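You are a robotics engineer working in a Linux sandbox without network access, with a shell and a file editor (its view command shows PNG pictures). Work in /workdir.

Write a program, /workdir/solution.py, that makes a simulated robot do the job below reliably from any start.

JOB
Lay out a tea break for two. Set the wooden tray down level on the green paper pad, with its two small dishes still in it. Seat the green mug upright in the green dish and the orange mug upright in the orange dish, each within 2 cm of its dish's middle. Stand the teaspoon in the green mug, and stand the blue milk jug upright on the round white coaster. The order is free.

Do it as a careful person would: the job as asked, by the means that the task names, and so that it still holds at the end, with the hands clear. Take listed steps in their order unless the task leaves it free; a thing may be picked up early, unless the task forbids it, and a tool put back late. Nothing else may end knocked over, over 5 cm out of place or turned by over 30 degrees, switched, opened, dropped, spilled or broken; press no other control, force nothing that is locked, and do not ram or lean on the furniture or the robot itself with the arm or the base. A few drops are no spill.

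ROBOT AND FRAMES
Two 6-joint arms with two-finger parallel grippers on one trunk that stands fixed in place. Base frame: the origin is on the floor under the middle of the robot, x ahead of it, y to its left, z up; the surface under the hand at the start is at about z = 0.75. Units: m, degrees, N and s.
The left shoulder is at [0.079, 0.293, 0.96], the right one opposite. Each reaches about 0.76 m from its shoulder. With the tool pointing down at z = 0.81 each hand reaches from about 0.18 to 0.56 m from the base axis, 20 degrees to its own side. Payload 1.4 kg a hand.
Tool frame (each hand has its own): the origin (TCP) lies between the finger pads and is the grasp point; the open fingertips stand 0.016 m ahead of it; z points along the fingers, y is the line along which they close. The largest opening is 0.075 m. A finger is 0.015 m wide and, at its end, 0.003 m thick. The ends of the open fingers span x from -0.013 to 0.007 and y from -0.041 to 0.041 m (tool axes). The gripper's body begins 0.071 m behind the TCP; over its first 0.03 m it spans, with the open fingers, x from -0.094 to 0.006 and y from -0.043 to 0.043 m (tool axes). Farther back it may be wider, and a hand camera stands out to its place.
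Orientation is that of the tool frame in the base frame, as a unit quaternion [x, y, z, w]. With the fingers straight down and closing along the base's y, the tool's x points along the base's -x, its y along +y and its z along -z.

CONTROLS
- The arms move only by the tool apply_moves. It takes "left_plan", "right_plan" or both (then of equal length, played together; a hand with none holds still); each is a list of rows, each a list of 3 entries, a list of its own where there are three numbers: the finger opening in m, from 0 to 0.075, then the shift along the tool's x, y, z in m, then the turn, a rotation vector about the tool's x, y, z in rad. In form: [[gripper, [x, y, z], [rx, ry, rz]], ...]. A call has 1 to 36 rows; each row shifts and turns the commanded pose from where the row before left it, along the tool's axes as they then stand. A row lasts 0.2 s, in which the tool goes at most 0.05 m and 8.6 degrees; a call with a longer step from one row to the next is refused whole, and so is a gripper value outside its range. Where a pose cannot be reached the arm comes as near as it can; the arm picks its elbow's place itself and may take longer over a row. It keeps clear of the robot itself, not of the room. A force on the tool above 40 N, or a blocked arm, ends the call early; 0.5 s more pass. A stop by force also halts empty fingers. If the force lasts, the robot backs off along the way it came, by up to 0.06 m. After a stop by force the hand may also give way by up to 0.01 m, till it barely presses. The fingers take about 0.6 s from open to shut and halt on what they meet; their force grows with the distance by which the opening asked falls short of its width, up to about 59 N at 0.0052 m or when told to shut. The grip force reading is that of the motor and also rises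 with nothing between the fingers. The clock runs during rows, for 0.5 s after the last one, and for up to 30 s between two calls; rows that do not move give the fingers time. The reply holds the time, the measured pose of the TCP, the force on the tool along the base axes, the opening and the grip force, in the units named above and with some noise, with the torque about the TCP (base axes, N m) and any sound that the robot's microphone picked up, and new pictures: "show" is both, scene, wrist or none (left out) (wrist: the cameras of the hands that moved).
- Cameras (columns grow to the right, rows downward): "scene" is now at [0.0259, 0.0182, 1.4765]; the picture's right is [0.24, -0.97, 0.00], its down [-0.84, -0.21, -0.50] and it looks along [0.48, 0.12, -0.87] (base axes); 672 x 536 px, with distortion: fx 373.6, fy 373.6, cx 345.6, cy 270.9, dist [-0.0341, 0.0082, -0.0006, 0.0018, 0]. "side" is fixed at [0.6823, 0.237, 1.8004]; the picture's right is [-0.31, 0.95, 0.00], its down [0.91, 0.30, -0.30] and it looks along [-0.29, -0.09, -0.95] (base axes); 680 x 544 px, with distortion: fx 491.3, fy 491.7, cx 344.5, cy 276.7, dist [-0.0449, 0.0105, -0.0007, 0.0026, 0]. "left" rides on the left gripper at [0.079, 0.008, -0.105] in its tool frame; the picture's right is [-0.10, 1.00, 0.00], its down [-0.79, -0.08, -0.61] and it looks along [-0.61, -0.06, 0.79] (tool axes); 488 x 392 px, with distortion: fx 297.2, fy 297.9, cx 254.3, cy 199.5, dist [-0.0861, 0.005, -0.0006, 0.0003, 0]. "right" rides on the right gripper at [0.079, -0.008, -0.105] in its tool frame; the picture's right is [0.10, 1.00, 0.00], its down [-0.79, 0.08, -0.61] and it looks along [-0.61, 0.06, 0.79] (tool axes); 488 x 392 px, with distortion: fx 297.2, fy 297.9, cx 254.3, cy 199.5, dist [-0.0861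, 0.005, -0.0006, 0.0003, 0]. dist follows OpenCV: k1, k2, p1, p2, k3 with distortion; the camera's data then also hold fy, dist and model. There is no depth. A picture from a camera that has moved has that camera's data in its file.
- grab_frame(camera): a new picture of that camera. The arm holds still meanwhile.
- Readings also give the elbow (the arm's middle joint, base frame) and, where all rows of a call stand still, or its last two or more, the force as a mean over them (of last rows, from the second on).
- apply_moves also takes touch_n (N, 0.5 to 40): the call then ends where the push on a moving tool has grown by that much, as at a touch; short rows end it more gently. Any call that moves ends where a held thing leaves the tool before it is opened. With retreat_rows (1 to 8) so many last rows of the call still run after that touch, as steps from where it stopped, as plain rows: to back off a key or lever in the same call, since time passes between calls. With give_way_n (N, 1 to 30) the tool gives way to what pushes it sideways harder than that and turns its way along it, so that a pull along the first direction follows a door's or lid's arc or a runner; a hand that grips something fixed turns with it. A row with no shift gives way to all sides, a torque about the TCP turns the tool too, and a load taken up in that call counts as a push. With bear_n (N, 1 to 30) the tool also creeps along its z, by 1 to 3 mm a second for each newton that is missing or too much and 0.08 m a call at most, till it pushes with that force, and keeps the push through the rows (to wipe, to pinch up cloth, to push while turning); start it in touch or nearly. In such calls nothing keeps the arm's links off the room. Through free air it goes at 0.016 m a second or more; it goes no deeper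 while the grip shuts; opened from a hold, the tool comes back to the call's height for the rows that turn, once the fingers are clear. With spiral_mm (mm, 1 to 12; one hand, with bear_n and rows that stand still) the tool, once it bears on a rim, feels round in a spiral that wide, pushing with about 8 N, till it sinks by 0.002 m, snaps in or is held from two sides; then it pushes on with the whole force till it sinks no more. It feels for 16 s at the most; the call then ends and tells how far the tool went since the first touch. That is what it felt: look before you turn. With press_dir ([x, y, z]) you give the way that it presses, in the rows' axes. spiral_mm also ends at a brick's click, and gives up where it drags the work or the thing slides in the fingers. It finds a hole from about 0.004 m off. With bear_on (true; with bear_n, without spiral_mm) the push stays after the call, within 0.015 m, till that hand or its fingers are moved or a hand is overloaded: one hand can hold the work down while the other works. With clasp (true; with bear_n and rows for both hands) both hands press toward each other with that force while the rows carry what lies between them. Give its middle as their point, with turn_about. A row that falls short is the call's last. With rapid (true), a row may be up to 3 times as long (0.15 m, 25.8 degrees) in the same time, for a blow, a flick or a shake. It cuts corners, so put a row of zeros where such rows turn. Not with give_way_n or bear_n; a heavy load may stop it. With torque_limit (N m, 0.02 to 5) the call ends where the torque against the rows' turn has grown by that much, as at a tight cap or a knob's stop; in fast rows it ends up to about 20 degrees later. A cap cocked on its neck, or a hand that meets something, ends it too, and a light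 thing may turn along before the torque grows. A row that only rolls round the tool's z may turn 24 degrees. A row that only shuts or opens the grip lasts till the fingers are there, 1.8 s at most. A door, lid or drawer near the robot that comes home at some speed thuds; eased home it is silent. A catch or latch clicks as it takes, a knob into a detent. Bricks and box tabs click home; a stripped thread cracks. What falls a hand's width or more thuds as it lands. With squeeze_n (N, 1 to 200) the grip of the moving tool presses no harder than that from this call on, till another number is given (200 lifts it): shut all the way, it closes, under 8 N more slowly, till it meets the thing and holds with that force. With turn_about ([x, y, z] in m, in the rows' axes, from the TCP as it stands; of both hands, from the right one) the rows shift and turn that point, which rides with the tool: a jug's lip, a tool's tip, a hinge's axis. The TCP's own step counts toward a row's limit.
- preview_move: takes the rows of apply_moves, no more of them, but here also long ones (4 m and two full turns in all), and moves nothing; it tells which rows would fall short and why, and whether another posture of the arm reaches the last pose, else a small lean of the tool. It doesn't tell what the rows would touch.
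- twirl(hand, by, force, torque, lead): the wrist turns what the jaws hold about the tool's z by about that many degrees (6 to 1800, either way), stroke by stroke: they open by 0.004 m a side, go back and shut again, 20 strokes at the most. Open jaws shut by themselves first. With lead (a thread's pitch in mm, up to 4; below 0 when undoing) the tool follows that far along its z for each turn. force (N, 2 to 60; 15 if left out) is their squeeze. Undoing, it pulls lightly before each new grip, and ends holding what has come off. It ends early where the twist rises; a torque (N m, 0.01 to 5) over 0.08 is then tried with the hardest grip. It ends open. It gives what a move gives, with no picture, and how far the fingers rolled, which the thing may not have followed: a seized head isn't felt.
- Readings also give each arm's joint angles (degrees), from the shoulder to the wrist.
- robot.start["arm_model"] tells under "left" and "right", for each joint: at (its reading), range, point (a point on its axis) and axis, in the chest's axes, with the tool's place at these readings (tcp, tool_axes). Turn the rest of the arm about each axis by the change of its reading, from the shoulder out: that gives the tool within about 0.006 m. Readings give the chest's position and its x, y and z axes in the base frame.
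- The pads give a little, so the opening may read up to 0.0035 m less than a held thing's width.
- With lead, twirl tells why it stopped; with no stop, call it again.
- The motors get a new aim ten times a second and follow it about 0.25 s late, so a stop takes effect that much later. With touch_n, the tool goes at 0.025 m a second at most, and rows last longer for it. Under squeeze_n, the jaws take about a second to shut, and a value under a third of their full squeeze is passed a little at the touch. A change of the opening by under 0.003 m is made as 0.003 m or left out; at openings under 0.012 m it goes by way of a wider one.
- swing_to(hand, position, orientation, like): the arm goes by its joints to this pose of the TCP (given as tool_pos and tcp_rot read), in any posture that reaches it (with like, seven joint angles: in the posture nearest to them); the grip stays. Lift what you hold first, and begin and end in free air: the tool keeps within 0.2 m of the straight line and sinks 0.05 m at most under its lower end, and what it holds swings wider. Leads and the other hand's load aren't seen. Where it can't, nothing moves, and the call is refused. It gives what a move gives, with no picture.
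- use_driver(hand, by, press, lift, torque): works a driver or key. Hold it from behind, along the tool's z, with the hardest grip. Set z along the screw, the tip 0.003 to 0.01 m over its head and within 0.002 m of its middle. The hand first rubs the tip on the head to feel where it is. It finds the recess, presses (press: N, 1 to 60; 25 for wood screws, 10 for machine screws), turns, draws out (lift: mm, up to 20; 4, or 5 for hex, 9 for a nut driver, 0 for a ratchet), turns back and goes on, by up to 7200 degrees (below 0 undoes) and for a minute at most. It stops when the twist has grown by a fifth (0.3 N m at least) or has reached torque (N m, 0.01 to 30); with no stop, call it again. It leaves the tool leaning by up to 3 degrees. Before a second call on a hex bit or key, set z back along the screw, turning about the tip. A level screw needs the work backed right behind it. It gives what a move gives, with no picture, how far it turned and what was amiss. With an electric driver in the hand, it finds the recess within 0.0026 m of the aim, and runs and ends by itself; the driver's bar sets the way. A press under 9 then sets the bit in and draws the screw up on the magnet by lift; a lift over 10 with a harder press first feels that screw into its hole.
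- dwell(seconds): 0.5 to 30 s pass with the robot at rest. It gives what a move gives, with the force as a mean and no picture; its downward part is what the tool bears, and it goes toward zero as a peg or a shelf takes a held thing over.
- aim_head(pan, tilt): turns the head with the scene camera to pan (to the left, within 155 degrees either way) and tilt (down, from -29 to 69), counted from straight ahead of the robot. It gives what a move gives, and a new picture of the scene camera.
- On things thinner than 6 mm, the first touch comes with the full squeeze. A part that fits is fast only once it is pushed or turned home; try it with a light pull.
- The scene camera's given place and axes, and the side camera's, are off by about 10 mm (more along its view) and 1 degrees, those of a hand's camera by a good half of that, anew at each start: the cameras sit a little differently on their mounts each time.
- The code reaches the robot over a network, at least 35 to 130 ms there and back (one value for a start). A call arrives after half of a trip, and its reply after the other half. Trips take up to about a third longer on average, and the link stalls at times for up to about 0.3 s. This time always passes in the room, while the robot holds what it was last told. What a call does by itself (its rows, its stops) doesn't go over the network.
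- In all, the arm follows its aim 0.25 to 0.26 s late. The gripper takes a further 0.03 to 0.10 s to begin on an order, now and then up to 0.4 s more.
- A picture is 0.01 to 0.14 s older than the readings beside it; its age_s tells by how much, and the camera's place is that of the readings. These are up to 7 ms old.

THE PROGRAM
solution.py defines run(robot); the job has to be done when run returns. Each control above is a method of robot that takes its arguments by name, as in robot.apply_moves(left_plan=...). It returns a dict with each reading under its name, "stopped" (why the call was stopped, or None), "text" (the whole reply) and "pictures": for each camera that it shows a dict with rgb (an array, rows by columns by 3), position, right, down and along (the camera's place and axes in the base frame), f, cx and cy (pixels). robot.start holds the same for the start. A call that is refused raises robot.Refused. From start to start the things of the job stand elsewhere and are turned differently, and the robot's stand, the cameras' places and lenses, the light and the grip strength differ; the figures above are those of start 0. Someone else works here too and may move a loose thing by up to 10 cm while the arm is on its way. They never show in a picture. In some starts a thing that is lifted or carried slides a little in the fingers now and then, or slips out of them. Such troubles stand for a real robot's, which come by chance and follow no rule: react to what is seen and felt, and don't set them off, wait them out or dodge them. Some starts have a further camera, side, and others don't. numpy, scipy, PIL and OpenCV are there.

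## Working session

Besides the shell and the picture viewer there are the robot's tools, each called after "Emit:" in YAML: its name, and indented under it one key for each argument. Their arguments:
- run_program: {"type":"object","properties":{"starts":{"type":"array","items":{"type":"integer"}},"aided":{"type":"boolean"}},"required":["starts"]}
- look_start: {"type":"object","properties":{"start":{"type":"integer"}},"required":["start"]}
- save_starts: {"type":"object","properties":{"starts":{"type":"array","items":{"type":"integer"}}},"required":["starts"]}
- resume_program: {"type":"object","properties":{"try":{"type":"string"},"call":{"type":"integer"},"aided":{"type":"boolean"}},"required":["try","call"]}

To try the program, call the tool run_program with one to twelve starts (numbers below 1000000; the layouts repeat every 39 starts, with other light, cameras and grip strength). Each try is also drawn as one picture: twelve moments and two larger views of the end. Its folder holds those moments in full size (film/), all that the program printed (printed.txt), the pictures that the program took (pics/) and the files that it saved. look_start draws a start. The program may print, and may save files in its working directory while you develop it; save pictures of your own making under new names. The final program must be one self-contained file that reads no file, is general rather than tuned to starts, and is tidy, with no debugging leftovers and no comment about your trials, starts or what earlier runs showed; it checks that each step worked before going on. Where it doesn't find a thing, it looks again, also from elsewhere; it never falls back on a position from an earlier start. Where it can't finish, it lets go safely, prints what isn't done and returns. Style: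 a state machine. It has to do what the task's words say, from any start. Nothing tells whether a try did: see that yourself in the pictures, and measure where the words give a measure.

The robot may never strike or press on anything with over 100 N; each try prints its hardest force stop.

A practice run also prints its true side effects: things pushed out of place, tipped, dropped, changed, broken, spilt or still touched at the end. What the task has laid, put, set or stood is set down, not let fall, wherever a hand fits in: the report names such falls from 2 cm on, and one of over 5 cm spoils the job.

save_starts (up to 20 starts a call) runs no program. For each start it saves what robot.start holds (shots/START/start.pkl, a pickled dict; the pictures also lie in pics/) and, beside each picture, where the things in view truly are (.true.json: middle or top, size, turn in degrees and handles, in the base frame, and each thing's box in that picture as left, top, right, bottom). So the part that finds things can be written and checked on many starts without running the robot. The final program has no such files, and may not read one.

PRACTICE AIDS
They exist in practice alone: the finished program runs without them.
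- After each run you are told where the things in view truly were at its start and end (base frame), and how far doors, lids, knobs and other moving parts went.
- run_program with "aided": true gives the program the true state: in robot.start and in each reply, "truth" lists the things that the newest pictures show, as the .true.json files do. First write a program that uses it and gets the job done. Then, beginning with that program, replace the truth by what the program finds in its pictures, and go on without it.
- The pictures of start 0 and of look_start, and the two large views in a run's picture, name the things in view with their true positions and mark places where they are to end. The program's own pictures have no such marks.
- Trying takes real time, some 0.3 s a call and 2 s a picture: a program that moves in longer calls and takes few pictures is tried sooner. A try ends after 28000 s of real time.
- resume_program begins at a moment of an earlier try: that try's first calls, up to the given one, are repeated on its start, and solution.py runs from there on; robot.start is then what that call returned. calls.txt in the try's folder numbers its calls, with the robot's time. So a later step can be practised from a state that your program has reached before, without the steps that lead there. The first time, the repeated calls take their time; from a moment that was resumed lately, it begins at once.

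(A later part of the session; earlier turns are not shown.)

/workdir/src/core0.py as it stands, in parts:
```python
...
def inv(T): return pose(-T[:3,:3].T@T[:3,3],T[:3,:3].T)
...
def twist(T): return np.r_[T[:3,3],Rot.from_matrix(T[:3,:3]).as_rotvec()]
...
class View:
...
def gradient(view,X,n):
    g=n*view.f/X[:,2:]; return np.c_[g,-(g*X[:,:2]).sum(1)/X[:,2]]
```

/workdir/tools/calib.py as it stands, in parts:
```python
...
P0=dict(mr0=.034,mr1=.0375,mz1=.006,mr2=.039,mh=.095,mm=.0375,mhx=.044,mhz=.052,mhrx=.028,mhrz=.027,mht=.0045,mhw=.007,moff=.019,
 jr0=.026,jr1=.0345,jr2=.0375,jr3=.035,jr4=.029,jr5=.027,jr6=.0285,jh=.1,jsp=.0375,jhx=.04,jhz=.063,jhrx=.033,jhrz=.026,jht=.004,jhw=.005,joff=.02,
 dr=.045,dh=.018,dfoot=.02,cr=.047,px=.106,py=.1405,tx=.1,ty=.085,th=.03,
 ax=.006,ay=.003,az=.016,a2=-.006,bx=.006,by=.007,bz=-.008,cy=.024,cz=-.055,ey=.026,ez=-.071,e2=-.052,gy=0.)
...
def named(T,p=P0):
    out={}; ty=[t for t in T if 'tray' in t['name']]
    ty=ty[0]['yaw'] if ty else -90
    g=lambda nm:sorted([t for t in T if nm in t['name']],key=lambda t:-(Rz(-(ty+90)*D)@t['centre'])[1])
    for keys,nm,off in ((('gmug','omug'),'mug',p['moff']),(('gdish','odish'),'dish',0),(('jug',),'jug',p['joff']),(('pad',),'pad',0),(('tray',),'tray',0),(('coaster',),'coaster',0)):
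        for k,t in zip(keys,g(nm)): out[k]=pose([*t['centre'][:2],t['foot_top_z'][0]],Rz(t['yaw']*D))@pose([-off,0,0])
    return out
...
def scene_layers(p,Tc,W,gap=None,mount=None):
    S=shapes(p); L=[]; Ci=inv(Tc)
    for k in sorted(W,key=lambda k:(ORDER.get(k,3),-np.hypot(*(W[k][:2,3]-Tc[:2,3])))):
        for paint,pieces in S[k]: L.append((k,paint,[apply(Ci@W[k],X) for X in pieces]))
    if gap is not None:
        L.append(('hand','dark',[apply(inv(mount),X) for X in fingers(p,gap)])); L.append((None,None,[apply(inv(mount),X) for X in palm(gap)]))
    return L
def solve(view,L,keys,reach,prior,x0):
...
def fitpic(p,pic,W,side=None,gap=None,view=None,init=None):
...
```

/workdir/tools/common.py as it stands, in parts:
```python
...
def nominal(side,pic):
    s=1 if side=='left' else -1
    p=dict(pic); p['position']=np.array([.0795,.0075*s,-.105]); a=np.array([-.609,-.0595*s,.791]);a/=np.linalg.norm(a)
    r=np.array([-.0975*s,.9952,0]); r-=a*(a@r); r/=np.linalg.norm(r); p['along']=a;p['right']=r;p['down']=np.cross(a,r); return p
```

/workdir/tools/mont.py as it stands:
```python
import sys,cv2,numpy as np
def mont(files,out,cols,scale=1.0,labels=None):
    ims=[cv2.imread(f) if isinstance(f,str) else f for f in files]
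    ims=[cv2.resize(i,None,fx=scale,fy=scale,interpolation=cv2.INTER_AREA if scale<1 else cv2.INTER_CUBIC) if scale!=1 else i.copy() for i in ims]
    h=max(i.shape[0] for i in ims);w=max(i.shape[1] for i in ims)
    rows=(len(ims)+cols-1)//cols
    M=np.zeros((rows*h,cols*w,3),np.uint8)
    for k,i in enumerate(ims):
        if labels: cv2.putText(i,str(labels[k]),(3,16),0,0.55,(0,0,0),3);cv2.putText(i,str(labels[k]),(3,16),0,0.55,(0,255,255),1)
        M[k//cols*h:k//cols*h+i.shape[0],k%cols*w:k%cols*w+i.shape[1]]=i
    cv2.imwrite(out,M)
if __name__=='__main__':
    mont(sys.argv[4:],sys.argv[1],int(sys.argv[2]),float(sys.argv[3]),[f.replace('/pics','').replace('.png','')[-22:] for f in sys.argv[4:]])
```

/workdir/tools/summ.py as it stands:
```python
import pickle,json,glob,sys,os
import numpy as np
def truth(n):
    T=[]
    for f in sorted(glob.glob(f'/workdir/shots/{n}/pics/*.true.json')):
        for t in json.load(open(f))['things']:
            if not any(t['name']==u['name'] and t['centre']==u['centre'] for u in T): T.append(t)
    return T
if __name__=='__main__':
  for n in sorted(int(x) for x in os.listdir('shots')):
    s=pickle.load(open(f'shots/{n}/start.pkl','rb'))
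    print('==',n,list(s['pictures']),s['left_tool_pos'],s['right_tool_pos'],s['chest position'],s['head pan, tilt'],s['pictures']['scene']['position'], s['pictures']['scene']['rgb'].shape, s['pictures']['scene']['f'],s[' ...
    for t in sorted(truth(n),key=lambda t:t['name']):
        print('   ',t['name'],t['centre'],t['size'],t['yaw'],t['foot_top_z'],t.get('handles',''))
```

View /workdir/out/m1.png

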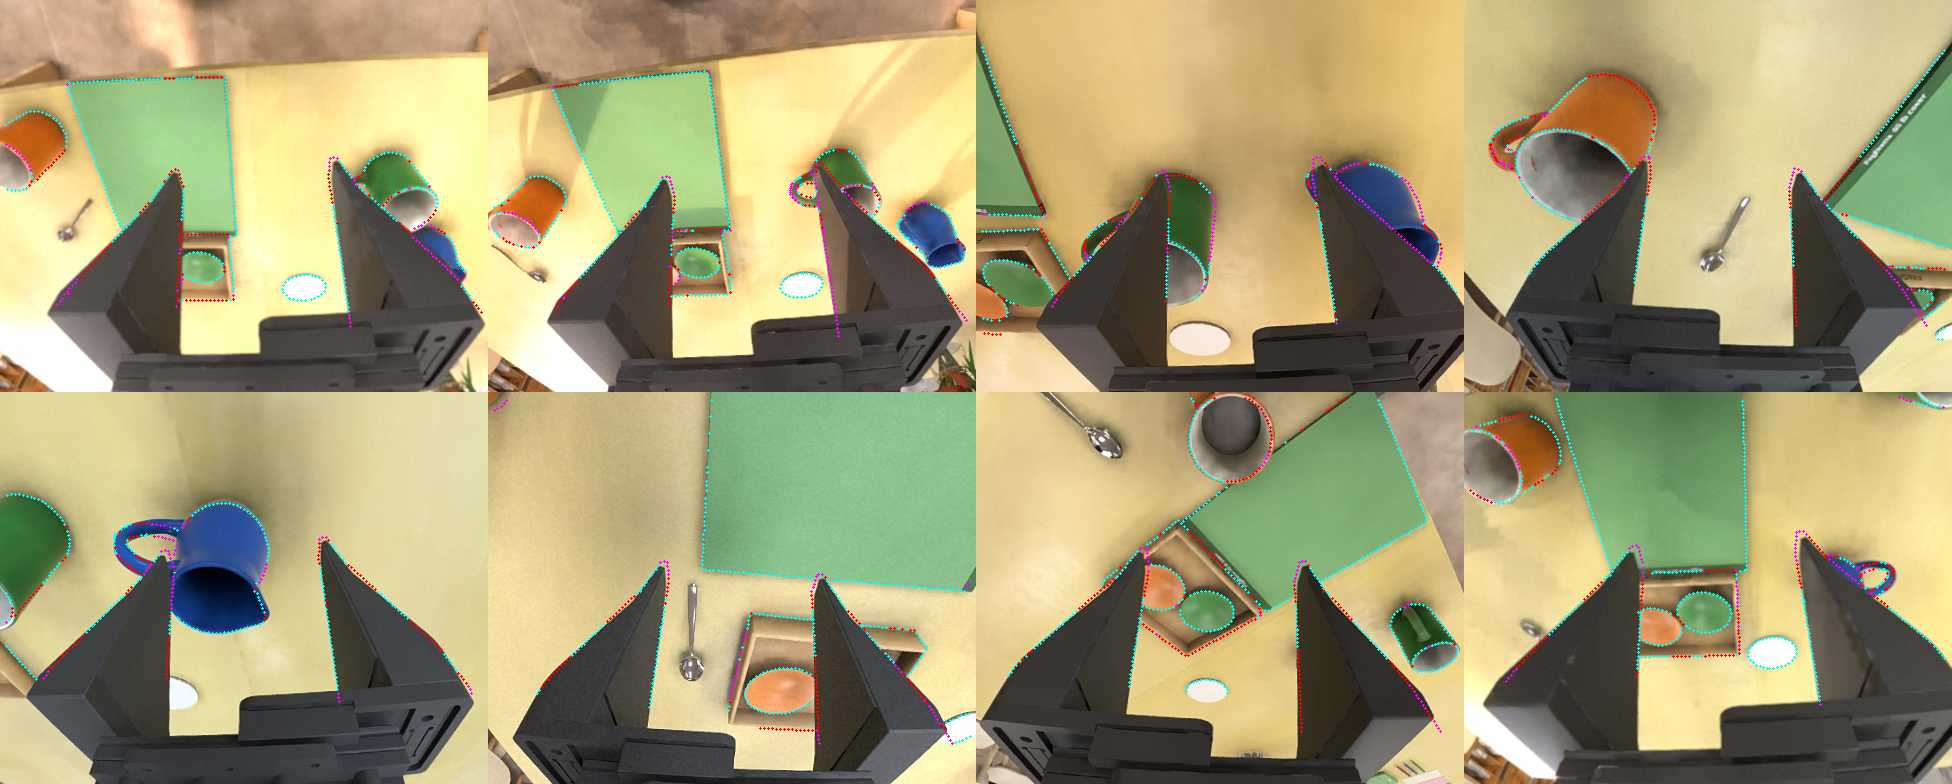

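```bash
cd /workdir; cat > tools/bundle.py <<'E'
from calib import *
import calib
def dmodel(p,keys,L_fn,L,own,X):
    # derivative of each sample's 3D point per shape parameter, by the nearest hull edge of the layer
    out=np.zeros((len(X),len(keys),3)); base=[np.vstack(l[2]) for l in L]
    dV=[[ (np.vstack(l[2])-b)/1e-4 for l,b in zip(L_fn({**p,k:p[k]+1e-4}),base)] for k in keys]
    for i in np.unique(own):
        A=[];B=[];o=0
        for V in L[i-1][2]:
            idx=np.where(V[:,2]>.02)[0]
            if len(idx)>2:
                h=idx[cv2.convexHull((V[idx,:2]/V[idx,2:]).astype(np.float32),returnPoints=False)[:,0]]+o; A+=list(h);B+=list(np.roll(h,-1))
            o+=len(V)
        A=np.array(A);B=np.array(B);a=base[i-1][A];e=base[i-1][B]-a; x=X[own==i]
        t=np.clip(((x[:,None]-a)*e).sum(2)/((e*e).sum(1)+1e-14),0,1); k=np.argmin(((a+t[...,None]*e-x[:,None])**2).sum(2),1); t=t[np.arange(len(k)),k][:,None]
        for j in range(len(keys)): out[own==i,j]=dV[j][i-1][A[k]]*(1-t)+dV[j][i-1][B[k]]*t
    return out
def load():
    items=[]
    for n in range(40):
        s=pickle.load(open(f'shots/{n}/start.pkl','rb'))
        for k in('left','right'): items.append((s['pictures'][k],truth(n),k,.075))
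    for f,n in (('runs/003_start0',0),):
        for tag,c,r in pickle.load(open(f+'/log.pkl','rb'))[1:]:
            for k in('left','right'):
                if k in r['pictures'] and tag not in('mug','park'): items.append((r['pictures'][k],truth(n),k,r[k+'_finger_gap']))
    return items
if __name__=='__main__':
    p=dict(P0)
    if os.path.exists('out/shape.json'): p.update(json.load(open('out/shape.json')))
    hk=['ax','ay','a2','bx','by','bz','cy','cz','ey','e2','gy','az']; ok=[k for k in p if k not in hk+['ez']]
    items=load(); inits=[None]*len(items)
    for it in range(int(sys.argv[1])):
        HH={0:np.diag([1/.003**2]*len(ok)),1:np.diag([1/.004**2]*len(hk))}
        HH[1][-1,-1]=1/.0003**2
        bb={0:-HH[0]@[p[k]-P0[k] for k in ok],1:-HH[1]@[p[k]-P0[k] for k in hk]}; q=[];Ms=[]
        for i,(pic,T,side,gap) in enumerate(items):
            W=named(T,p); v,Tc,M,info,ih=fitpic(p,pic,W,side,gap,init=inits[i] if it%3 else None); inits[i]=(Tc,M)
            M0=View(nominal(side,pic)).T; Ms.append(twist(inv(M0)@M))
            for g,inf,keys,fn,pr,x0 in ((0,info,ok,lambda p:scene_layers(p,Tc,named(T,p),gap,M),np.diag([1/.012**2]*3+[1/(3*D)**2]*3),twist(inv(v.T)@Tc)),(1,ih,hk,lambda p:scene_layers(p,v.T,{},gap,M),np.diag([1/.004**2]*3+[1/(.5*D)**2]*3),Ms[-1])):
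                if inf is None: continue
                own,X,uv,n,off,conf,w,J,H=inf; good=((conf>0)&(np.abs(off)<1.2)).mean(); q.append((g,good))
                if good<.3: continue
                w=conf/(1+(off/(2 if it<4 else 1.2))**2)**2*.02; Js=(dmodel(p,keys,fn,fn(p),own,X)*gradient(v,X,n)[:,None]).sum(2)
                Hc=J.T@(J*w[:,None])+pr; Hx=Js.T@(J*w[:,None]); bc=J.T@(w*off)-pr@x0
                HH[g]+=Js.T@(Js*w[:,None])-Hx@np.linalg.solve(Hc,Hx.T); bb[g]+=Js.T@(w*off)-Hx@np.linalg.solve(Hc,bc)
        for g,keys in((0,ok),(1,hk)):
            for k,d in zip(keys,np.linalg.solve(HH[g],bb[g])): p[k]+=d
        q=np.array(q); print(it,[q[q[:,0]==g,1].mean().round(3) for g in(0,1)],np.mean(Ms,0)*[1000,1000,1000,57,57,57],np.std(Ms,0)*[1000,1000,1000,57,57,57],flush=True)
    print({k:round(float(v)*1000,1) for k,v in p.items()}); json.dump(p,open('out/shape.json','w'))
E
time python3 tools/bundle.py 10
```

```text
0 [np.float64(0.642), np.float64(0.449)] [ 0.6672  2.8973 -3.5358  0.1104  0.0032 -0.0477] [2.9348 2.9761 5.0535 0.1379 0.1235 0.1593]
1 [np.float64(0.711), np.float64(0.591)] [ 0.6886  1.0186 -0.6942  0.0107  0.0057 -0.0239] [2.9273 3.0066 5.5933 0.1463 0.1481 0.2536]
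2 [np.float64(0.744), np.float64(0.675)] [ 0.685   0.8755 -0.0404  0.0414  0.0095 -0.0229] [2.9323 3.0403 5.8522 0.1498 0.1686 0.2981]
3 [np.float64(0.756), np.float64(0.733)] [ 0.683   0.7918  0.4101  0.0742  0.0183 -0.0129] [2.9471 3.0522 6.0865 0.1566 0.1849 0.3138]
4 [np.float64(0.759), np.float64(0.776)] [ 0.6502  0.7236  0.4215  0.0561  0.0274 -0.025 ] [2.9528 3.0315 6.1774 0.1604 0.202  0.3142]
5 [np.float64(0.757), np.float64(0.785)] [ 0.6366  0.6635  0.414   0.042   0.0308 -0.0279] [2.963  3.0363 6.1763 0.1597 0.1974 0.3165]
6 [np.float64(0.757), np.float64(0.796)] [ 0.6252  0.6273  0.4131  0.0272  0.0343 -0.0275] [2.9701 3.0338 6.2357 0.1657 0.1987 0.3144]
7 [np.float64(0.759), np.float64(0.802)] [ 0.6187  0.5976  0.3892  0.013   0.0356 -0.0308] [2.9742 3.0354 6.2356 0.1667 0.1981 0.3143]
8 [np.float64(0.757), np.float64(0.805)] [ 0.6125  0.5676  0.3859  0.0072  0.0363 -0.0333] [2.9726 3.0368 6.2492 0.1684 0.1967 0.3144]
9 [np.float64(0.756), np.float64(0.809)] [ 0.6139  0.5551  0.3558  0.0028  0.0353 -0.0333] [2.9745 3.046  6.2666 0.1718 0.1958 0.3157]
{'mr0': 32.8, 'mr1': 37.3, 'mz1': 5.4, 'mr2': 39.7, 'mh': 98.2, 'mm': 38.3, 'mhx': 44.8, 'mhz': 57.6, 'mhrx': 26.9, 'mhrz': 28.7, 'mht': 4.7, 'mhw': 7.3, 'moff': 18.5, 'jr0': 24.7, 'jr1': 32.5, 'jr2': 37.1, 'jr3': 34.5, 'jr4': 29.7, 'jr5': 28.1, 'jr6': 30.5, 'jh': 101.4, 'jsp': 38.5, 'jhx': 40.2, 'jhz': 65.2, 'jhrx': 32.2, 'jhrz': 27.0, 'jht': 4.3, 'jhw': 6.3, 'joff': 17.7, 'dr': 45.1, 'dh': 19.4, 'dfoot': 18.8, 'cr': 46.9, 'px': 106.7, 'py': 141.9, 'tx': 98.7, 'ty': 82.4, 'th': 29.0, 'ax': 5.4, 'ay': 3.1, 'az': 15.9, 'a2': -7.9, 'bx': 5.5, 'by': 6.7, 'bz': -8.7, 'cy': 24.3, 'cz': -50.3, 'ey': 23.3, 'ez': -71.0, 'e2': -65.8, 'gy': 0.4}
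real	2m22.004s
user	2m18.103s
sys	0m3.075s
```

```bash
cd /workdir && ls -la . src tools runs out | head -100 && cat src/kin.py && cat src/explore_lib.py
```

```text
.:
total 44
drwxr-xr-x  9 agent agent 4096 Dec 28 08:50 .
drwxr-xr-x 22 root  root  4096 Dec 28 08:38 ..
drwxr-xr-x  2 agent agent 4096 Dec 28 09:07 out
drwxr-xr-x  2 agent agent 4096 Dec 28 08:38 pics
drwxr-xr-x  7 agent agent 4096 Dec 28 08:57 runs
drwxr-xr-x 42 agent agent 4096 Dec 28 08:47 shots
-rw-r--r--  1 agent agent 6157 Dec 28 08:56 solution.py
drwxr-xr-x  2 agent agent 4096 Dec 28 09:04 src
drwxr-xr-x  3 agent agent 4096 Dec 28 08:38 start0
drwxr-xr-x  2 agent agent 4096 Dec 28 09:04 tools

out:
total 4572
drwxr-xr-x 2 agent agent    4096 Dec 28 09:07 .
drwxr-xr-x 9 agent agent    4096 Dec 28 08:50 ..
-rw-r--r-- 1 agent agent 2047886 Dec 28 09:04 m1.png
-rw-r--r-- 1 agent agent 2617924 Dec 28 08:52 m2.png
-rw-r--r-- 1 agent agent    1426 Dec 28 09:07 shape.json

runs:
total 28
drwxr-xr-x 7 agent agent 4096 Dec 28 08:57 .
drwxr-xr-x 9 agent agent 4096 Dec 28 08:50 ..
drwxr-xr-x 4 agent agent 4096 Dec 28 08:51 003_start0
drwxr-xr-x 4 agent agent 4096 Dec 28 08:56 004_start13
drwxr-xr-x 4 agent agent 4096 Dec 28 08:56 004_start27
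drwxr-xr-x 4 agent agent 4096 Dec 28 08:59 005_start13
drwxr-xr-x 4 agent agent 4096 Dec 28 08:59 005_start27

src:
total 32
drwxr-xr-x 2 agent agent 4096 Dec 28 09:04 .
drwxr-xr-x 9 agent agent 4096 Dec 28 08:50 ..
-rw-r--r-- 1 agent agent 5414 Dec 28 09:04 core0.py
-rw-r--r-- 1 agent agent 1699 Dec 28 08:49 e1.py
-rw-r--r-- 1 agent agent 1572 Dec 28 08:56 e2.py
-rw-r--r-- 1 agent agent 3145 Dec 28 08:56 explore_lib.py
-rw-r--r-- 1 agent agent 1440 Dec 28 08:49 kin.py

tools:
total 44
drwxr-xr-x 2 agent agent 4096 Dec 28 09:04 .
drwxr-xr-x 9 agent agent 4096 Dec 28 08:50 ..
-rw-r--r-- 1 agent agent 3376 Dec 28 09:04 bundle.py
-rw-r--r-- 1 agent agent 4986 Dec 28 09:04 calib.py
-rw-r--r-- 1 agent agent 2301 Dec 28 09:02 col.py
-rw-r--r-- 1 agent agent 2220 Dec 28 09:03 common.py
-rw-r--r-- 1 agent agent  802 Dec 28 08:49 kin0.py
-rw-r--r-- 1 agent agent  856 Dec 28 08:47 mont.py
-rw-r--r-- 1 agent agent  834 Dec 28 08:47 summ.py
-rw-r--r-- 1 agent agent  622 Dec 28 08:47 summ2.py
import numpy as np
from scipy.spatial.transform import Rotation as Rot
def Rz(a): c,s=np.cos(a),np.sin(a); return np.array([[c,-s,0],[s,c,0],[0,0,1.]])
def Ry(a): c,s=np.cos(a),np.sin(a); return np.array([[c,0,s],[0,1.,0],[-s,0,c]])
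def Rx(a): c,s=np.cos(a),np.sin(a); return np.array([[1.,0,0],[0,c,-s],[0,s,c]])
D=np.pi/180
def toolR(az,tilt=0,lean=0):
    return Rz(az*D)@Ry((180-tilt)*D)@Rx(lean*D)
FORE=np.hypot(.245,.06); BEND=np.arctan2(.06,.245)
def ik(side,p,R):
    by=.3 if side=='left' else -.3
    W=np.asarray(p)-.1663*R[:,2]-.044*R[:,0]-[.06,by,.96]
    a1=np.arctan2(W[1],W[0]); M=Rz(-a1)@R
    a5=-np.arcsin(np.clip(M[1,2],-1,1)); phi=np.arctan2(M[0,2],M[2,2])%(2*np.pi); a6=np.arctan2(M[1,0],M[1,1])
    r=np.hypot(W[0],W[1])-.02-.074*np.sin(phi); z=W[2]-.074*np.cos(phi)
    d=np.hypot(r,z); slack=.264+FORE-d
    e=np.arccos(np.clip((d*d-.264**2-FORE**2)/(2*.264*FORE),-1,1))
    q2=np.arctan2(r,z)-np.arctan2(FORE*np.sin(e),.264+FORE*np.cos(e)); q3=e+BEND
    return np.array([a1,q2,q3,phi-q2-q3,a5,a6])/D,slack
def fk(side,q):
    a1,q2,q3,q4,a5,a6=np.asarray(q)*D
    by=.3 if side=='left' else -.3
    R=Rz(a1); p=np.array([.06,by,.96])+R@[.02,0,0]
    R=R@Ry(q2); p=p+R@[0,0,.264]; R=R@Ry(q3); p=p+R@[-.06,0,.245]; R=R@Ry(q4); p=p+R@[0,0,.074]
    R=R@Rx(a5)@Rz(a6)
    return p+R@[.044,0,.1663],R
def generic(side,j):
    s=-1 if side=='left' else 1
    return np.array([s*j[0],j[1],j[3],j[4],s*(j[5]-90),s*j[6]])
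import pickle,time
LOG=[]
class X:
    def __init__(s,robot):
        s.r=robot; s.last=robot.start; s.g={'left':.075,'right':.075}
        s.cmd={h:s.meas(h) for h in s.g}; LOG.append(('start',None,robot.start))
    def meas(s,h): return np.array(s.last[h+'_tool_pos']),Rot.from_quat(s.last[h+'_tcp_rot']).as_matrix()
    def call(s,name,tag=None,**k):
        s.last=getattr(s.r,name)(**k); LOG.append((tag or name,{h:s.cmd[h] for h in s.cmd},s.last)); return s.last
    def go(s,h,p,R,g=None,step=.04,tag=None,hold=0,**k):
        p=np.array(p,float)
        if g is not None: s.g[h]=g
        p0,R0=s.cmd[h]; rv=Rot.from_matrix(R0.T@R).as_rotvec()
        n=int(max(1,np.ceil(np.linalg.norm(p-p0)/step),np.ceil(np.linalg.norm(rv)/(7*D))))
        rows=[]
        for i in range(n):
            Ri=R0@Rot.from_rotvec(rv*i/n).as_matrix()
            rows.append([s.g[h],(Ri.T@(p-p0)/n).tolist(),(rv/n).tolist()])
        rows+=[[s.g[h],[0,0,0],[0,0,0]]]*hold
        s.cmd[h]=(p,R)
        r=s.call('apply_moves',tag=tag,**{h+'_plan':rows},**k)
        pm,Rm=s.meas(h)
        print(tag,h,'t',r['t'],'err',np.round((pm-p)*1000,1),np.round(Rot.from_matrix(Rm@R.T).as_rotvec()/D,1),'F',r[h+'_wrist_force'],r[h+'_moment'],'gap',r[h+'_finger_gap'],r[h+'_gripper_force'],r['stopped'],'q',r[h+'_joint angles'])
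        return r
    def save(s): pickle.dump(LOG,open('log.pkl','wb'))
def things(r,name): return [t for t in r['truth'] if name in t['name']]
def show(x,*names):
    r=x.r.preview_move(left_plan=[[x.g['left'],[0,0,0],[0,0,0]]]) if not x.last['pictures'] else x.last
    for n in names:
        for t in things(r,n): print('     ',t['name'],t['centre'],t['yaw'],'tilt',t['tilt'],t['foot_top_z'])
def reach(h,p,R):
    q,s=ik(h,p,R); return s>.004 and abs(q[3])<86 and abs(q[4])<85 and abs(q[5])<116 and q[2]<170
def joint_go(x,h,p,R,tag=None,**k):
    q0,_=ik(h,*x.cmd[h]);q1,_=ik(h,p,R); assert reach(h,p,R),(q1,_)
    n=int(np.abs(q1-q0).max()/4.)+2; rows=[]; pp,RR=x.cmd[h]
    for i in range(1,n+1):
        p2,R2=fk(h,q0+(q1-q0)*i/n); rows.append([x.g[h],(RR.T@(p2-pp)).tolist(),Rot.from_matrix(RR.T@R2).as_rotvec().tolist()]); pp,RR=p2,R2
    for i in range(0,n,36): x.call('apply_moves',**{h+'_plan':rows[i:i+36]})
    x.cmd[h]=(pp,RR); return x.go(h,p,R,tag=tag,**k)
def park(x,h):
    s=1 if h=='left' else -1
    p,R=x.cmd[h]
    if p[2]<.96 and reach(h,[p[0],p[1],.96],R): x.go(h,[p[0],p[1],.96],R)
    joint_go(x,h,[.25,.52*s,1.0],toolR(45*s),'park')
def settle(x,h,p,R,tol=.0015,n=4,tag='settle',**k):
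    p=np.array(p)
    for i in range(n):
        pm,Rm=x.meas(h); e=p-pm
        print('   settle',i,np.round(e*1000,1))
        if np.linalg.norm(e)<tol: break
        x.go(h,x.cmd[h][0]+e,R,tag=tag,**k)
def rel(x,h,d,**k):
    return x.go(h,x.cmd[h][0]+d,x.cmd[h][1],**k)
def bear(x,h,n,rows=8,tag='bear',**k):
    z0=x.meas(h)[0]
    r=x.go(h,*x.cmd[h],hold=rows,bear_n=n,press_dir=(x.cmd[h][1].T@[0,0,-1]).tolist(),tag=tag,**k)
    print('   moved',np.round((x.meas(h)[0]-z0)*1000,1),'at',x.meas(h)[0],[ (k,v) for k,v in r.items() if k not in x.r.start and k not in('truth',)])
    x.cmd[h]=(x.meas(h)[0],x.cmd[h][1])
```

```bash
cd /workdir && cat src/core0.py && cat tools/calib.py && cat tools/common.py
```

```text
import numpy as np, cv2
from scipy.spatial.transform import Rotation as Rot
from kin import Rz,Ry,Rx,D
def pose(p=(0,0,0),R=None):
    T=np.eye(4); T[:3,3]=p
    if R is not None: T[:3,:3]=R
    return T
def apply(T,P): return np.asarray(P)@T[:3,:3].T+T[:3,3]
def inv(T): return pose(-T[:3,:3].T@T[:3,3],T[:3,:3].T)
def nudge(v): return pose(v[:3],cv2.Rodrigues(np.array(v[3:6],float))[0])
def twist(T): return np.r_[T[:3,3],Rot.from_matrix(T[:3,:3]).as_rotvec()]
def ring(r,z,n=40):
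    a=np.arange(n)*2*np.pi/n; return np.c_[r*np.cos(a),r*np.sin(a),np.full(n,z)]
def turned(*prof): return np.vstack([ring(r,z) for r,z in prof])
def block(x0,x1,y0,y1,z0,z1,n=12):
    t=np.linspace(0,1,n)[:,None]; C=np.array([[x0,y0],[x1,y0],[x1,y1],[x0,y1],[x0,y0]])
    P=np.vstack([C[i]+(C[i+1]-C[i])*t for i in range(4)])
    return np.vstack([np.c_[P,np.full(len(P),z)] for z in (z0,z1)])
def loop(cx,cz,rx,rz,thick,wide,a0,a1,n=9):
    b=np.arange(8)*np.pi/4; S=[]
    for a in np.linspace(a0,a1,n)*D:
        S.append(np.c_[cx+(rx+thick*np.cos(b))*np.cos(a),wide*np.sin(b),cz+(rz+thick*np.cos(b))*np.sin(a)])
    return [np.vstack(S[i:i+2]) for i in range(n-1)]
PAINT={'table':(0,0,0),'pad':(-.42,-.03,-.14),'gmug':(-.62,-.4,-.8),'omug':(.54,-.8,-.8),'gdish':(-.48,-.1,-.28),'odish':(.34,-.15,-.3),'jug':(-.62,.87,-1.),'white':(-.09,.34,.19),'wood':(.1,0,-.33),'mouth':(-.05,.26,-.3),'dark':(-.08,.3,-1.5)}
def ramp(x,a,b): return np.clip((x-a)/(b-a),0,1)
class View:
    def __init__(s,pic):
        s.rgb=pic['rgb'].astype(np.float32); s.f=np.array([pic['f'],pic['fy']]); s.c=np.array([pic['cx'],pic['cy']]); s.dist=np.array(pic['dist'],float)
        s.T=pose(pic['position'],Rot.from_matrix(np.array([pic['right'],pic['down'],pic['along']]).T).as_matrix())
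        s.h,s.w=s.rgb.shape[:2]
        L=np.log(cv2.GaussianBlur(s.rgb,(0,0),.7)+6)
        u=L[...,0]-L[...,1]-.09; v=L[...,2]-L[...,1]+.35; l=L[...,1]-5.3
        s.F=np.dstack([u,v,l])
        green=ramp(-u,.17,.32)*ramp(-v,-.4,-.25); orange=ramp(u,.16,.28); blue=ramp(v-u,.7,1.)*ramp(v,.4,.55)
        white=ramp(v,.1,.2)*ramp(-np.abs(u+.05),-.22,-.14)
        s.fam={'pad':green,'gmug':green,'gdish':green,'omug':orange,'odish':orange,'jug':blue,'white':white*ramp(l,-.6,-.3),'mouth':white*ramp(l,-1.9,-1.4),
               'wood':ramp(u,-.08,.0)*ramp(-u,-.42,-.3),'dark':ramp(-l,.4,.8)}
    def pixels(s,X):
        x,y=(X[:,:2]/np.maximum(X[:,2:],1e-3)).T; k1,k2,p1,p2=s.dist[:4]; r2=np.minimum(x*x+y*y,2.); k=1+k1*r2+k2*r2*r2
        return np.c_[x*k+2*p1*x*y+p2*(r2+2*x*x),y*k+p1*(r2+2*y*y)+2*p2*x*y]*s.f+s.c
def rim(view,X):
    X=X[X[:,2]>.02]
    if len(X)<3: return None
    n=X[:,:2]/X[:,2:]
    if (n.min(0)>1).any() or (n.max(0)<-1).any(): return None
    X=X[cv2.convexHull(n.astype(np.float32),returnPoints=False)[:,0]]
    if len(X)<3: return None
    X=np.vstack([X,X[:1]]); return X,np.clip(view.pixels(X),-3000,3000)
def trace(view,layers,spacing=4):
    """layers: (key, paint, pieces in camera frame), back to front."""
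    ids=np.zeros((view.h,view.w),np.uint8); rims=[]
    for i,(key,paint,pieces) in enumerate(layers,1):
        for X in pieces:
            r=rim(view,X)
            if r is None: continue
            cv2.fillPoly(ids,[np.round(r[1]*8).astype(np.int32)],i,shift=3)
            if key is not None: rims.append((i,*r))
    S=[]
    for i,X,uv in rims:
        d=np.diff(uv,axis=0); L=np.hypot(*d.T)+1e-9; cum=np.r_[0,np.cumsum(L)]
        t=np.arange(spacing/2,cum[-1],spacing); k=np.searchsorted(cum,t)-1; a=((t-cum[k])/L[k])[:,None]
        a=a*X[k,2:]/(a*X[k,2:]+(1-a)*X[k+1,2:])
        S.append(np.c_[np.full(len(t),i),X[k]+(X[k+1]-X[k])*a,d[k,1]/L[k],-d[k,0]/L[k]])
    S=np.vstack(S) if S else np.zeros((0,6))
    uv=view.pixels(S[:,1:4]); ok=((uv>5)&(uv<[view.w-6,view.h-6])).all(1); S,uv=S[ok],uv[ok]
    n=S[:,4:]; own=S[:,0].astype(int)
    at=lambda d:ids[tuple(np.round(uv+d*n).astype(int).T[::-1])]
    behind=at(2.5); ok=(at(-1)==own)&(at(-3)<=own)&(behind<own)&(at(4.5)<own)
    return ids,own[ok],behind[ok],S[ok,1:4],uv[ok],n[ok]
def strips(img,uv,n,t):
    P=(uv[:,None]+n[:,None]*t[...,None]).astype(np.float32)
    return cv2.remap(img,P[...,0],P[...,1],cv2.INTER_LINEAR,borderMode=cv2.BORDER_REPLICATE)
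def edges(view,layers,own,behind,uv,n,reach):
    paints=['table']+[l[1] or 'table' for l in layers]
    mu=np.array([PAINT[p] for p in paints]); d=mu[own]-mu[behind]; wd=d*[1,.6,.2]
    axis=wd/np.maximum((wd*d).sum(1,keepdims=True),1e-3)
    t=np.arange(-reach-4,reach+5.)[None]
    s=(strips(view.F,uv,n,t)*axis[:,None]).sum(2)
    fam=np.zeros_like(s)
    for i in np.unique(own): fam[own==i]=strips(view.fam[paints[i]],uv[own==i],n[own==i],t)
    m=2*reach+3; c=lambda a,k:a[:,3+k:3+k+m]
    step=(c(s,-1)+c(s,-2)+.5*c(s,-3)-c(s,1)-c(s,2)-.5*c(s,3))/2.5
    peak=(step[:,1:-1]>=step[:,:-2])&(step[:,1:-1]>=step[:,2:])
    conf=np.clip(step*1.6,0,1)[:,1:-1]*np.maximum(c(fam,-2),c(fam,-3))[:,1:-1]*peak
    t=np.arange(-reach,reach+1.)
    k=np.argmax(conf*np.exp(-.7*(t/reach)**2),1); rows=np.arange(len(k)); off=t[k]; conf=conf[rows,k]
    fine=np.arange(-3,3.1,.5)[None]+off[:,None]
    C=strips(view.rgb,uv,n,fine); d=C[:,:3].mean(1)-C[:,-3:].mean(1)
    g=np.maximum(-(np.diff(C,axis=1)*d[:,None]).sum(2),0)**2+1e-6
    off=(g*(fine[:,1:]-.25)).sum(1)/g.sum(1)
    return off,conf*(conf>.3)
def gradient(view,X,n):
    g=n*view.f/X[:,2:]; return np.c_[g,-(g*X[:,:2]).sum(1)/X[:,2]]
from common import *
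from core0 import *
P0=dict(mr0=.034,mr1=.0375,mz1=.006,mr2=.039,mh=.095,mm=.0375,mhx=.044,mhz=.052,mhrx=.028,mhrz=.027,mht=.0045,mhw=.007,moff=.019,
 jr0=.026,jr1=.0345,jr2=.0375,jr3=.035,jr4=.029,jr5=.027,jr6=.0285,jh=.1,jsp=.0375,jhx=.04,jhz=.063,jhrx=.033,jhrz=.026,jht=.004,jhw=.005,joff=.02,
 dr=.045,dh=.018,dfoot=.02,cr=.047,px=.106,py=.1405,tx=.1,ty=.085,th=.03,
 ax=.006,ay=.003,az=.016,a2=-.006,bx=.006,by=.007,bz=-.008,cy=.024,cz=-.055,ey=.026,ez=-.071,e2=-.052,gy=0.)
def shapes(p):
    g=type('o',(),p)
    mug=lambda c:[(c,[turned((g.mr0,0),(g.mr1,g.mz1),(g.mr2,g.mh))]+loop(g.mhx,g.mhz,g.mhrx,g.mhrz,g.mht,g.mhw,-105,105)),('mouth',[ring(g.mm,g.mh)])]
    jug=[turned((g.jr0,0),(g.jr1,.02),(g.jr2,.038),(g.jr3,.055),(g.jr4,.074)),turned((g.jr4,.074),(g.jr5,.085)),np.vstack([turned((g.jr5,.085),(g.jr6,g.jh)),[[-g.jsp,.003,g.jh],[-g.jsp,-.003,g.jh]]])]+loop(g.jhx,g.jhz,g.jhrx,g.jhrz,g.jht,g.jhw,-105,115)
    dish=lambda c:[(c,[turned((g.dfoot,0),(g.dr,g.dh))])]
    return {'gmug':mug('gmug'),'omug':mug('omug'),'jug':[('jug',jug)],'gdish':dish('gdish'),'odish':dish('odish'),'coaster':[('white',[ring(g.cr,.005)])],
      'pad':[('pad',[block(-g.px,g.px,-g.py,g.py,.0069,.007)])],'tray':[('wood',[block(-g.tx,g.tx,-g.ty,g.ty,0,g.th)])]}
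def fingers(p,gap):
    g=type('o',(),p); out=[]
    xl=lambda z:g.a2+(g.e2-g.a2)*(z-g.az)/(g.ez-g.az)
    sec=lambda x,y,z:np.array([[x,0,z],[x,y,z],[xl(z),0,z],[xl(z),y,z]])
    S=[sec(g.ax,g.ay,g.az),sec(g.bx,g.by,g.bz),sec(.005,g.cy,g.cz),sec(.005,g.ey,g.ez)]
    for s in(1,-1):
        for i in range(3): out.append((np.vstack([S[i]*(1-t)+S[i+1]*t for t in np.linspace(0,1,4)])+[0,gap/2+g.gy,0])*[1,s,1])
    return out
def palm(gap): return [block(-.07,.012,-gap/2-.03,.003+.0375-gap/2,-.1,-.066,4),block(-.09,-.002,-.06,.07,-.1,-.069,4)]
def named(T,p=P0):
    out={}; ty=[t for t in T if 'tray' in t['name']]
    ty=ty[0]['yaw'] if ty else -90
    g=lambda nm:sorted([t for t in T if nm in t['name']],key=lambda t:-(Rz(-(ty+90)*D)@t['centre'])[1])
    for keys,nm,off in ((('gmug','omug'),'mug',p['moff']),(('gdish','odish'),'dish',0),(('jug',),'jug',p['joff']),(('pad',),'pad',0),(('tray',),'tray',0),(('coaster',),'coaster',0)):
        for k,t in zip(keys,g(nm)): out[k]=pose([*t['centre'][:2],t['foot_top_z'][0]],Rz(t['yaw']*D))@pose([-off,0,0])
    return out
ORDER={'pad':0,'coaster':0,'tray':1,'gdish':2,'odish':2}
def scene_layers(p,Tc,W,gap=None,mount=None):
    S=shapes(p); L=[]; Ci=inv(Tc)
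    for k in sorted(W,key=lambda k:(ORDER.get(k,3),-np.hypot(*(W[k][:2,3]-Tc[:2,3])))):
        for paint,pieces in S[k]: L.append((k,paint,[apply(Ci@W[k],X) for X in pieces]))
    if gap is not None:
        L.append(('hand','dark',[apply(inv(mount),X) for X in fingers(p,gap)])); L.append((None,None,[apply(inv(mount),X) for X in palm(gap)]))
    return L
def solve(view,L,keys,reach,prior,x0):
    ids,own,behind,X,uv,n=trace(view,L)
    ok=np.array([L[i-1][0] in keys for i in own],bool); own,behind,X,uv,n=[a[ok] for a in(own,behind,X,uv,n)]
    if len(own)<5: return np.zeros(6),None
    off,conf=edges(view,L,own,behind,uv,n,reach); g=gradient(view,X,n); J=-np.c_[g,np.cross(X,g)]
    d=np.zeros(6)
    for c in (1,.5,.3,.2):
        w=conf/(1+((off-J@d)/max(c*reach,.7))**2)**2*.3
        H=J.T@(J*w[:,None]); d=np.linalg.solve(H+prior,J.T@(w*off)-prior@x0)
    return d,(own,X,uv,n,off,conf,w,J,H)
def fitpic(p,pic,W,side=None,gap=None,view=None,init=None):
    v=view or View(pic); M=M0=None
    if side:
        M0=View(nominal(side,pic)).T; M=init[1] if init else M0; pr=np.diag([1/.004**2]*3+[1/(.5*D)**2]*3)
        for reach in ((3,3) if init else (25,20,12,8,5,3,3)):
            d,ih=solve(v,scene_layers(p,v.T,{},gap,M),{'hand'},reach,pr,twist(inv(M0)@M)); M=M@nudge(d)
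    Tc=init[0] if init else v.T; pr=np.diag([1/.012**2]*3+[1/((3 if side else 1)*D)**2]*3)
    for reach in ((3,3) if init else (30,25,20,12,8,5,3,3) if side else (12,8,5,3,3)):
        d,info=solve(v,scene_layers(p,Tc,W,gap,M),set(W),reach,pr,twist(inv(v.T)@Tc)); Tc=Tc@nudge(d)
    return v,Tc,M,info,(ih if side else None)
def draw(v,*infos,sc=1):
    im=cv2.resize(v.rgb[...,::-1].astype(np.uint8),None,fx=sc,fy=sc,interpolation=cv2.INTER_CUBIC)
    for info in infos:
        if info is None: continue
        own,X,uv,n,off,conf,w,J,H=info
        for a,o,c in zip(uv,off,conf):
            cv2.circle(im,tuple(np.round((a+.5)*sc-.5).astype(int)),1,(255,0,255) if c==0 else (255,255,0) if abs(o)<1.2 else (0,0,255),-1)
    return im
if __name__=='__main__':
    ims=[]
    for n,k in ((0,'left'),(1,'left'),(2,'left'),(3,'right'),(4,'left'),(4,'right'),(9,'right'),(11,'left')):
        s=pickle.load(open(f'shots/{n}/start.pkl','rb')); pic=s['pictures'][k]
        v,Tc,M,info,ih=fitpic(P0,pic,named(truth(n)),k,.075); ims.append(draw(v,info,ih))
        print(n,k,twist(inv(v.T)@Tc)*[1000,1000,1000,57,57,57],twist(inv(View(nominal(k,pic)).T)@M)*[1000,1000,1000,57,57,57])
    mont(ims,'out/m1.png',4)
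import sys,pickle,json,glob,os
sys.path[:0]=['/workdir/tools','/workdir/src']
import numpy as np,cv2
from kin import *
from mont import mont
from summ import truth
np.set_printoptions(precision=4,suppress=True,linewidth=200)
def proj(pic,P):
    Rc=np.array([pic['right'],pic['down'],pic['along']]); X=(np.asarray(P)-pic['position'])@Rc.T
    z=np.maximum(X[:,2],1e-3);x=X[:,0]/z;y=X[:,1]/z;k1,k2,p1,p2,_=pic['dist'];r2=np.minimum(x*x+y*y,2.5);s=1+k1*r2+k2*r2*r2
    return np.c_[pic['f']*(x*s+2*p1*x*y+p2*(r2+2*x*x))+pic['cx'],pic['fy']*(y*s+p1*(r2+2*y*y)+2*p2*x*y)+pic['cy']]
def outline(t):
    c=np.array(t['centre']);s=t['size'];R=Rz(t['yaw']*D);z0,z1=t['foot_top_z'];a=np.linspace(0,2*np.pi,60)
    circ=lambda r,z,dx=0:np.c_[dx+r*np.cos(a),r*np.sin(a),0*a]@R.T+[c[0],c[1],z]
    def rect(z):
        C=np.array([[1,1],[1,-1],[-1,-1],[-1,1],[1,1]])*np.array(s[:2])/2
        P=np.vstack([np.linspace(C[i],C[i+1],15) for i in range(4)])
        return np.c_[P,0*P[:,0]]@R.T+[c[0],c[1],z]
    n=t['name']
    if n=='mug': return [circ(.039,z1,-.019),circ(.036,z0,-.019)]
    if n=='milk jug': return [circ(.034,z1,-.02),circ(.028,z0,-.02)]
    if 'dish' in n or 'coaster' in n: return [circ(s[0]/2,z1)]
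    if 'pad' in n: return [rect(z1)]
    return [rect(z0),rect(z1)]
def overlay(pic,T,sc=1):
    im=cv2.resize(pic['rgb'][...,::-1],None,fx=sc,fy=sc,interpolation=cv2.INTER_CUBIC)
    for t in T:
        for P in outline(t):
            if ((P-pic['position'])@pic['along']).min()<.03: continue
            cv2.polylines(im,[np.round(((proj(pic,P)+.5)*sc-.5)*16).astype(np.int32)],False,(255,0,255),1,cv2.LINE_AA,4)
    return im
def unproj(pic,uv):
    K=np.array([[pic['f'],0,pic['cx']],[0,pic['fy'],pic['cy']],[0,0,1]])
    n=cv2.undistortPoints(np.array(uv,float).reshape(-1,1,2),K,np.array(pic['dist'])).reshape(-1,2)
    return np.c_[n,np.ones(len(n))]@np.array([pic['right'],pic['down'],pic['along']])
def nominal(side,pic):
    s=1 if side=='left' else -1
    p=dict(pic); p['position']=np.array([.0795,.0075*s,-.105]); a=np.array([-.609,-.0595*s,.791]);a/=np.linalg.norm(a)
    r=np.array([-.0975*s,.9952,0]); r-=a*(a@r); r/=np.linalg.norm(r); p['along']=a;p['right']=r;p['down']=np.cross(a,r); return p
```

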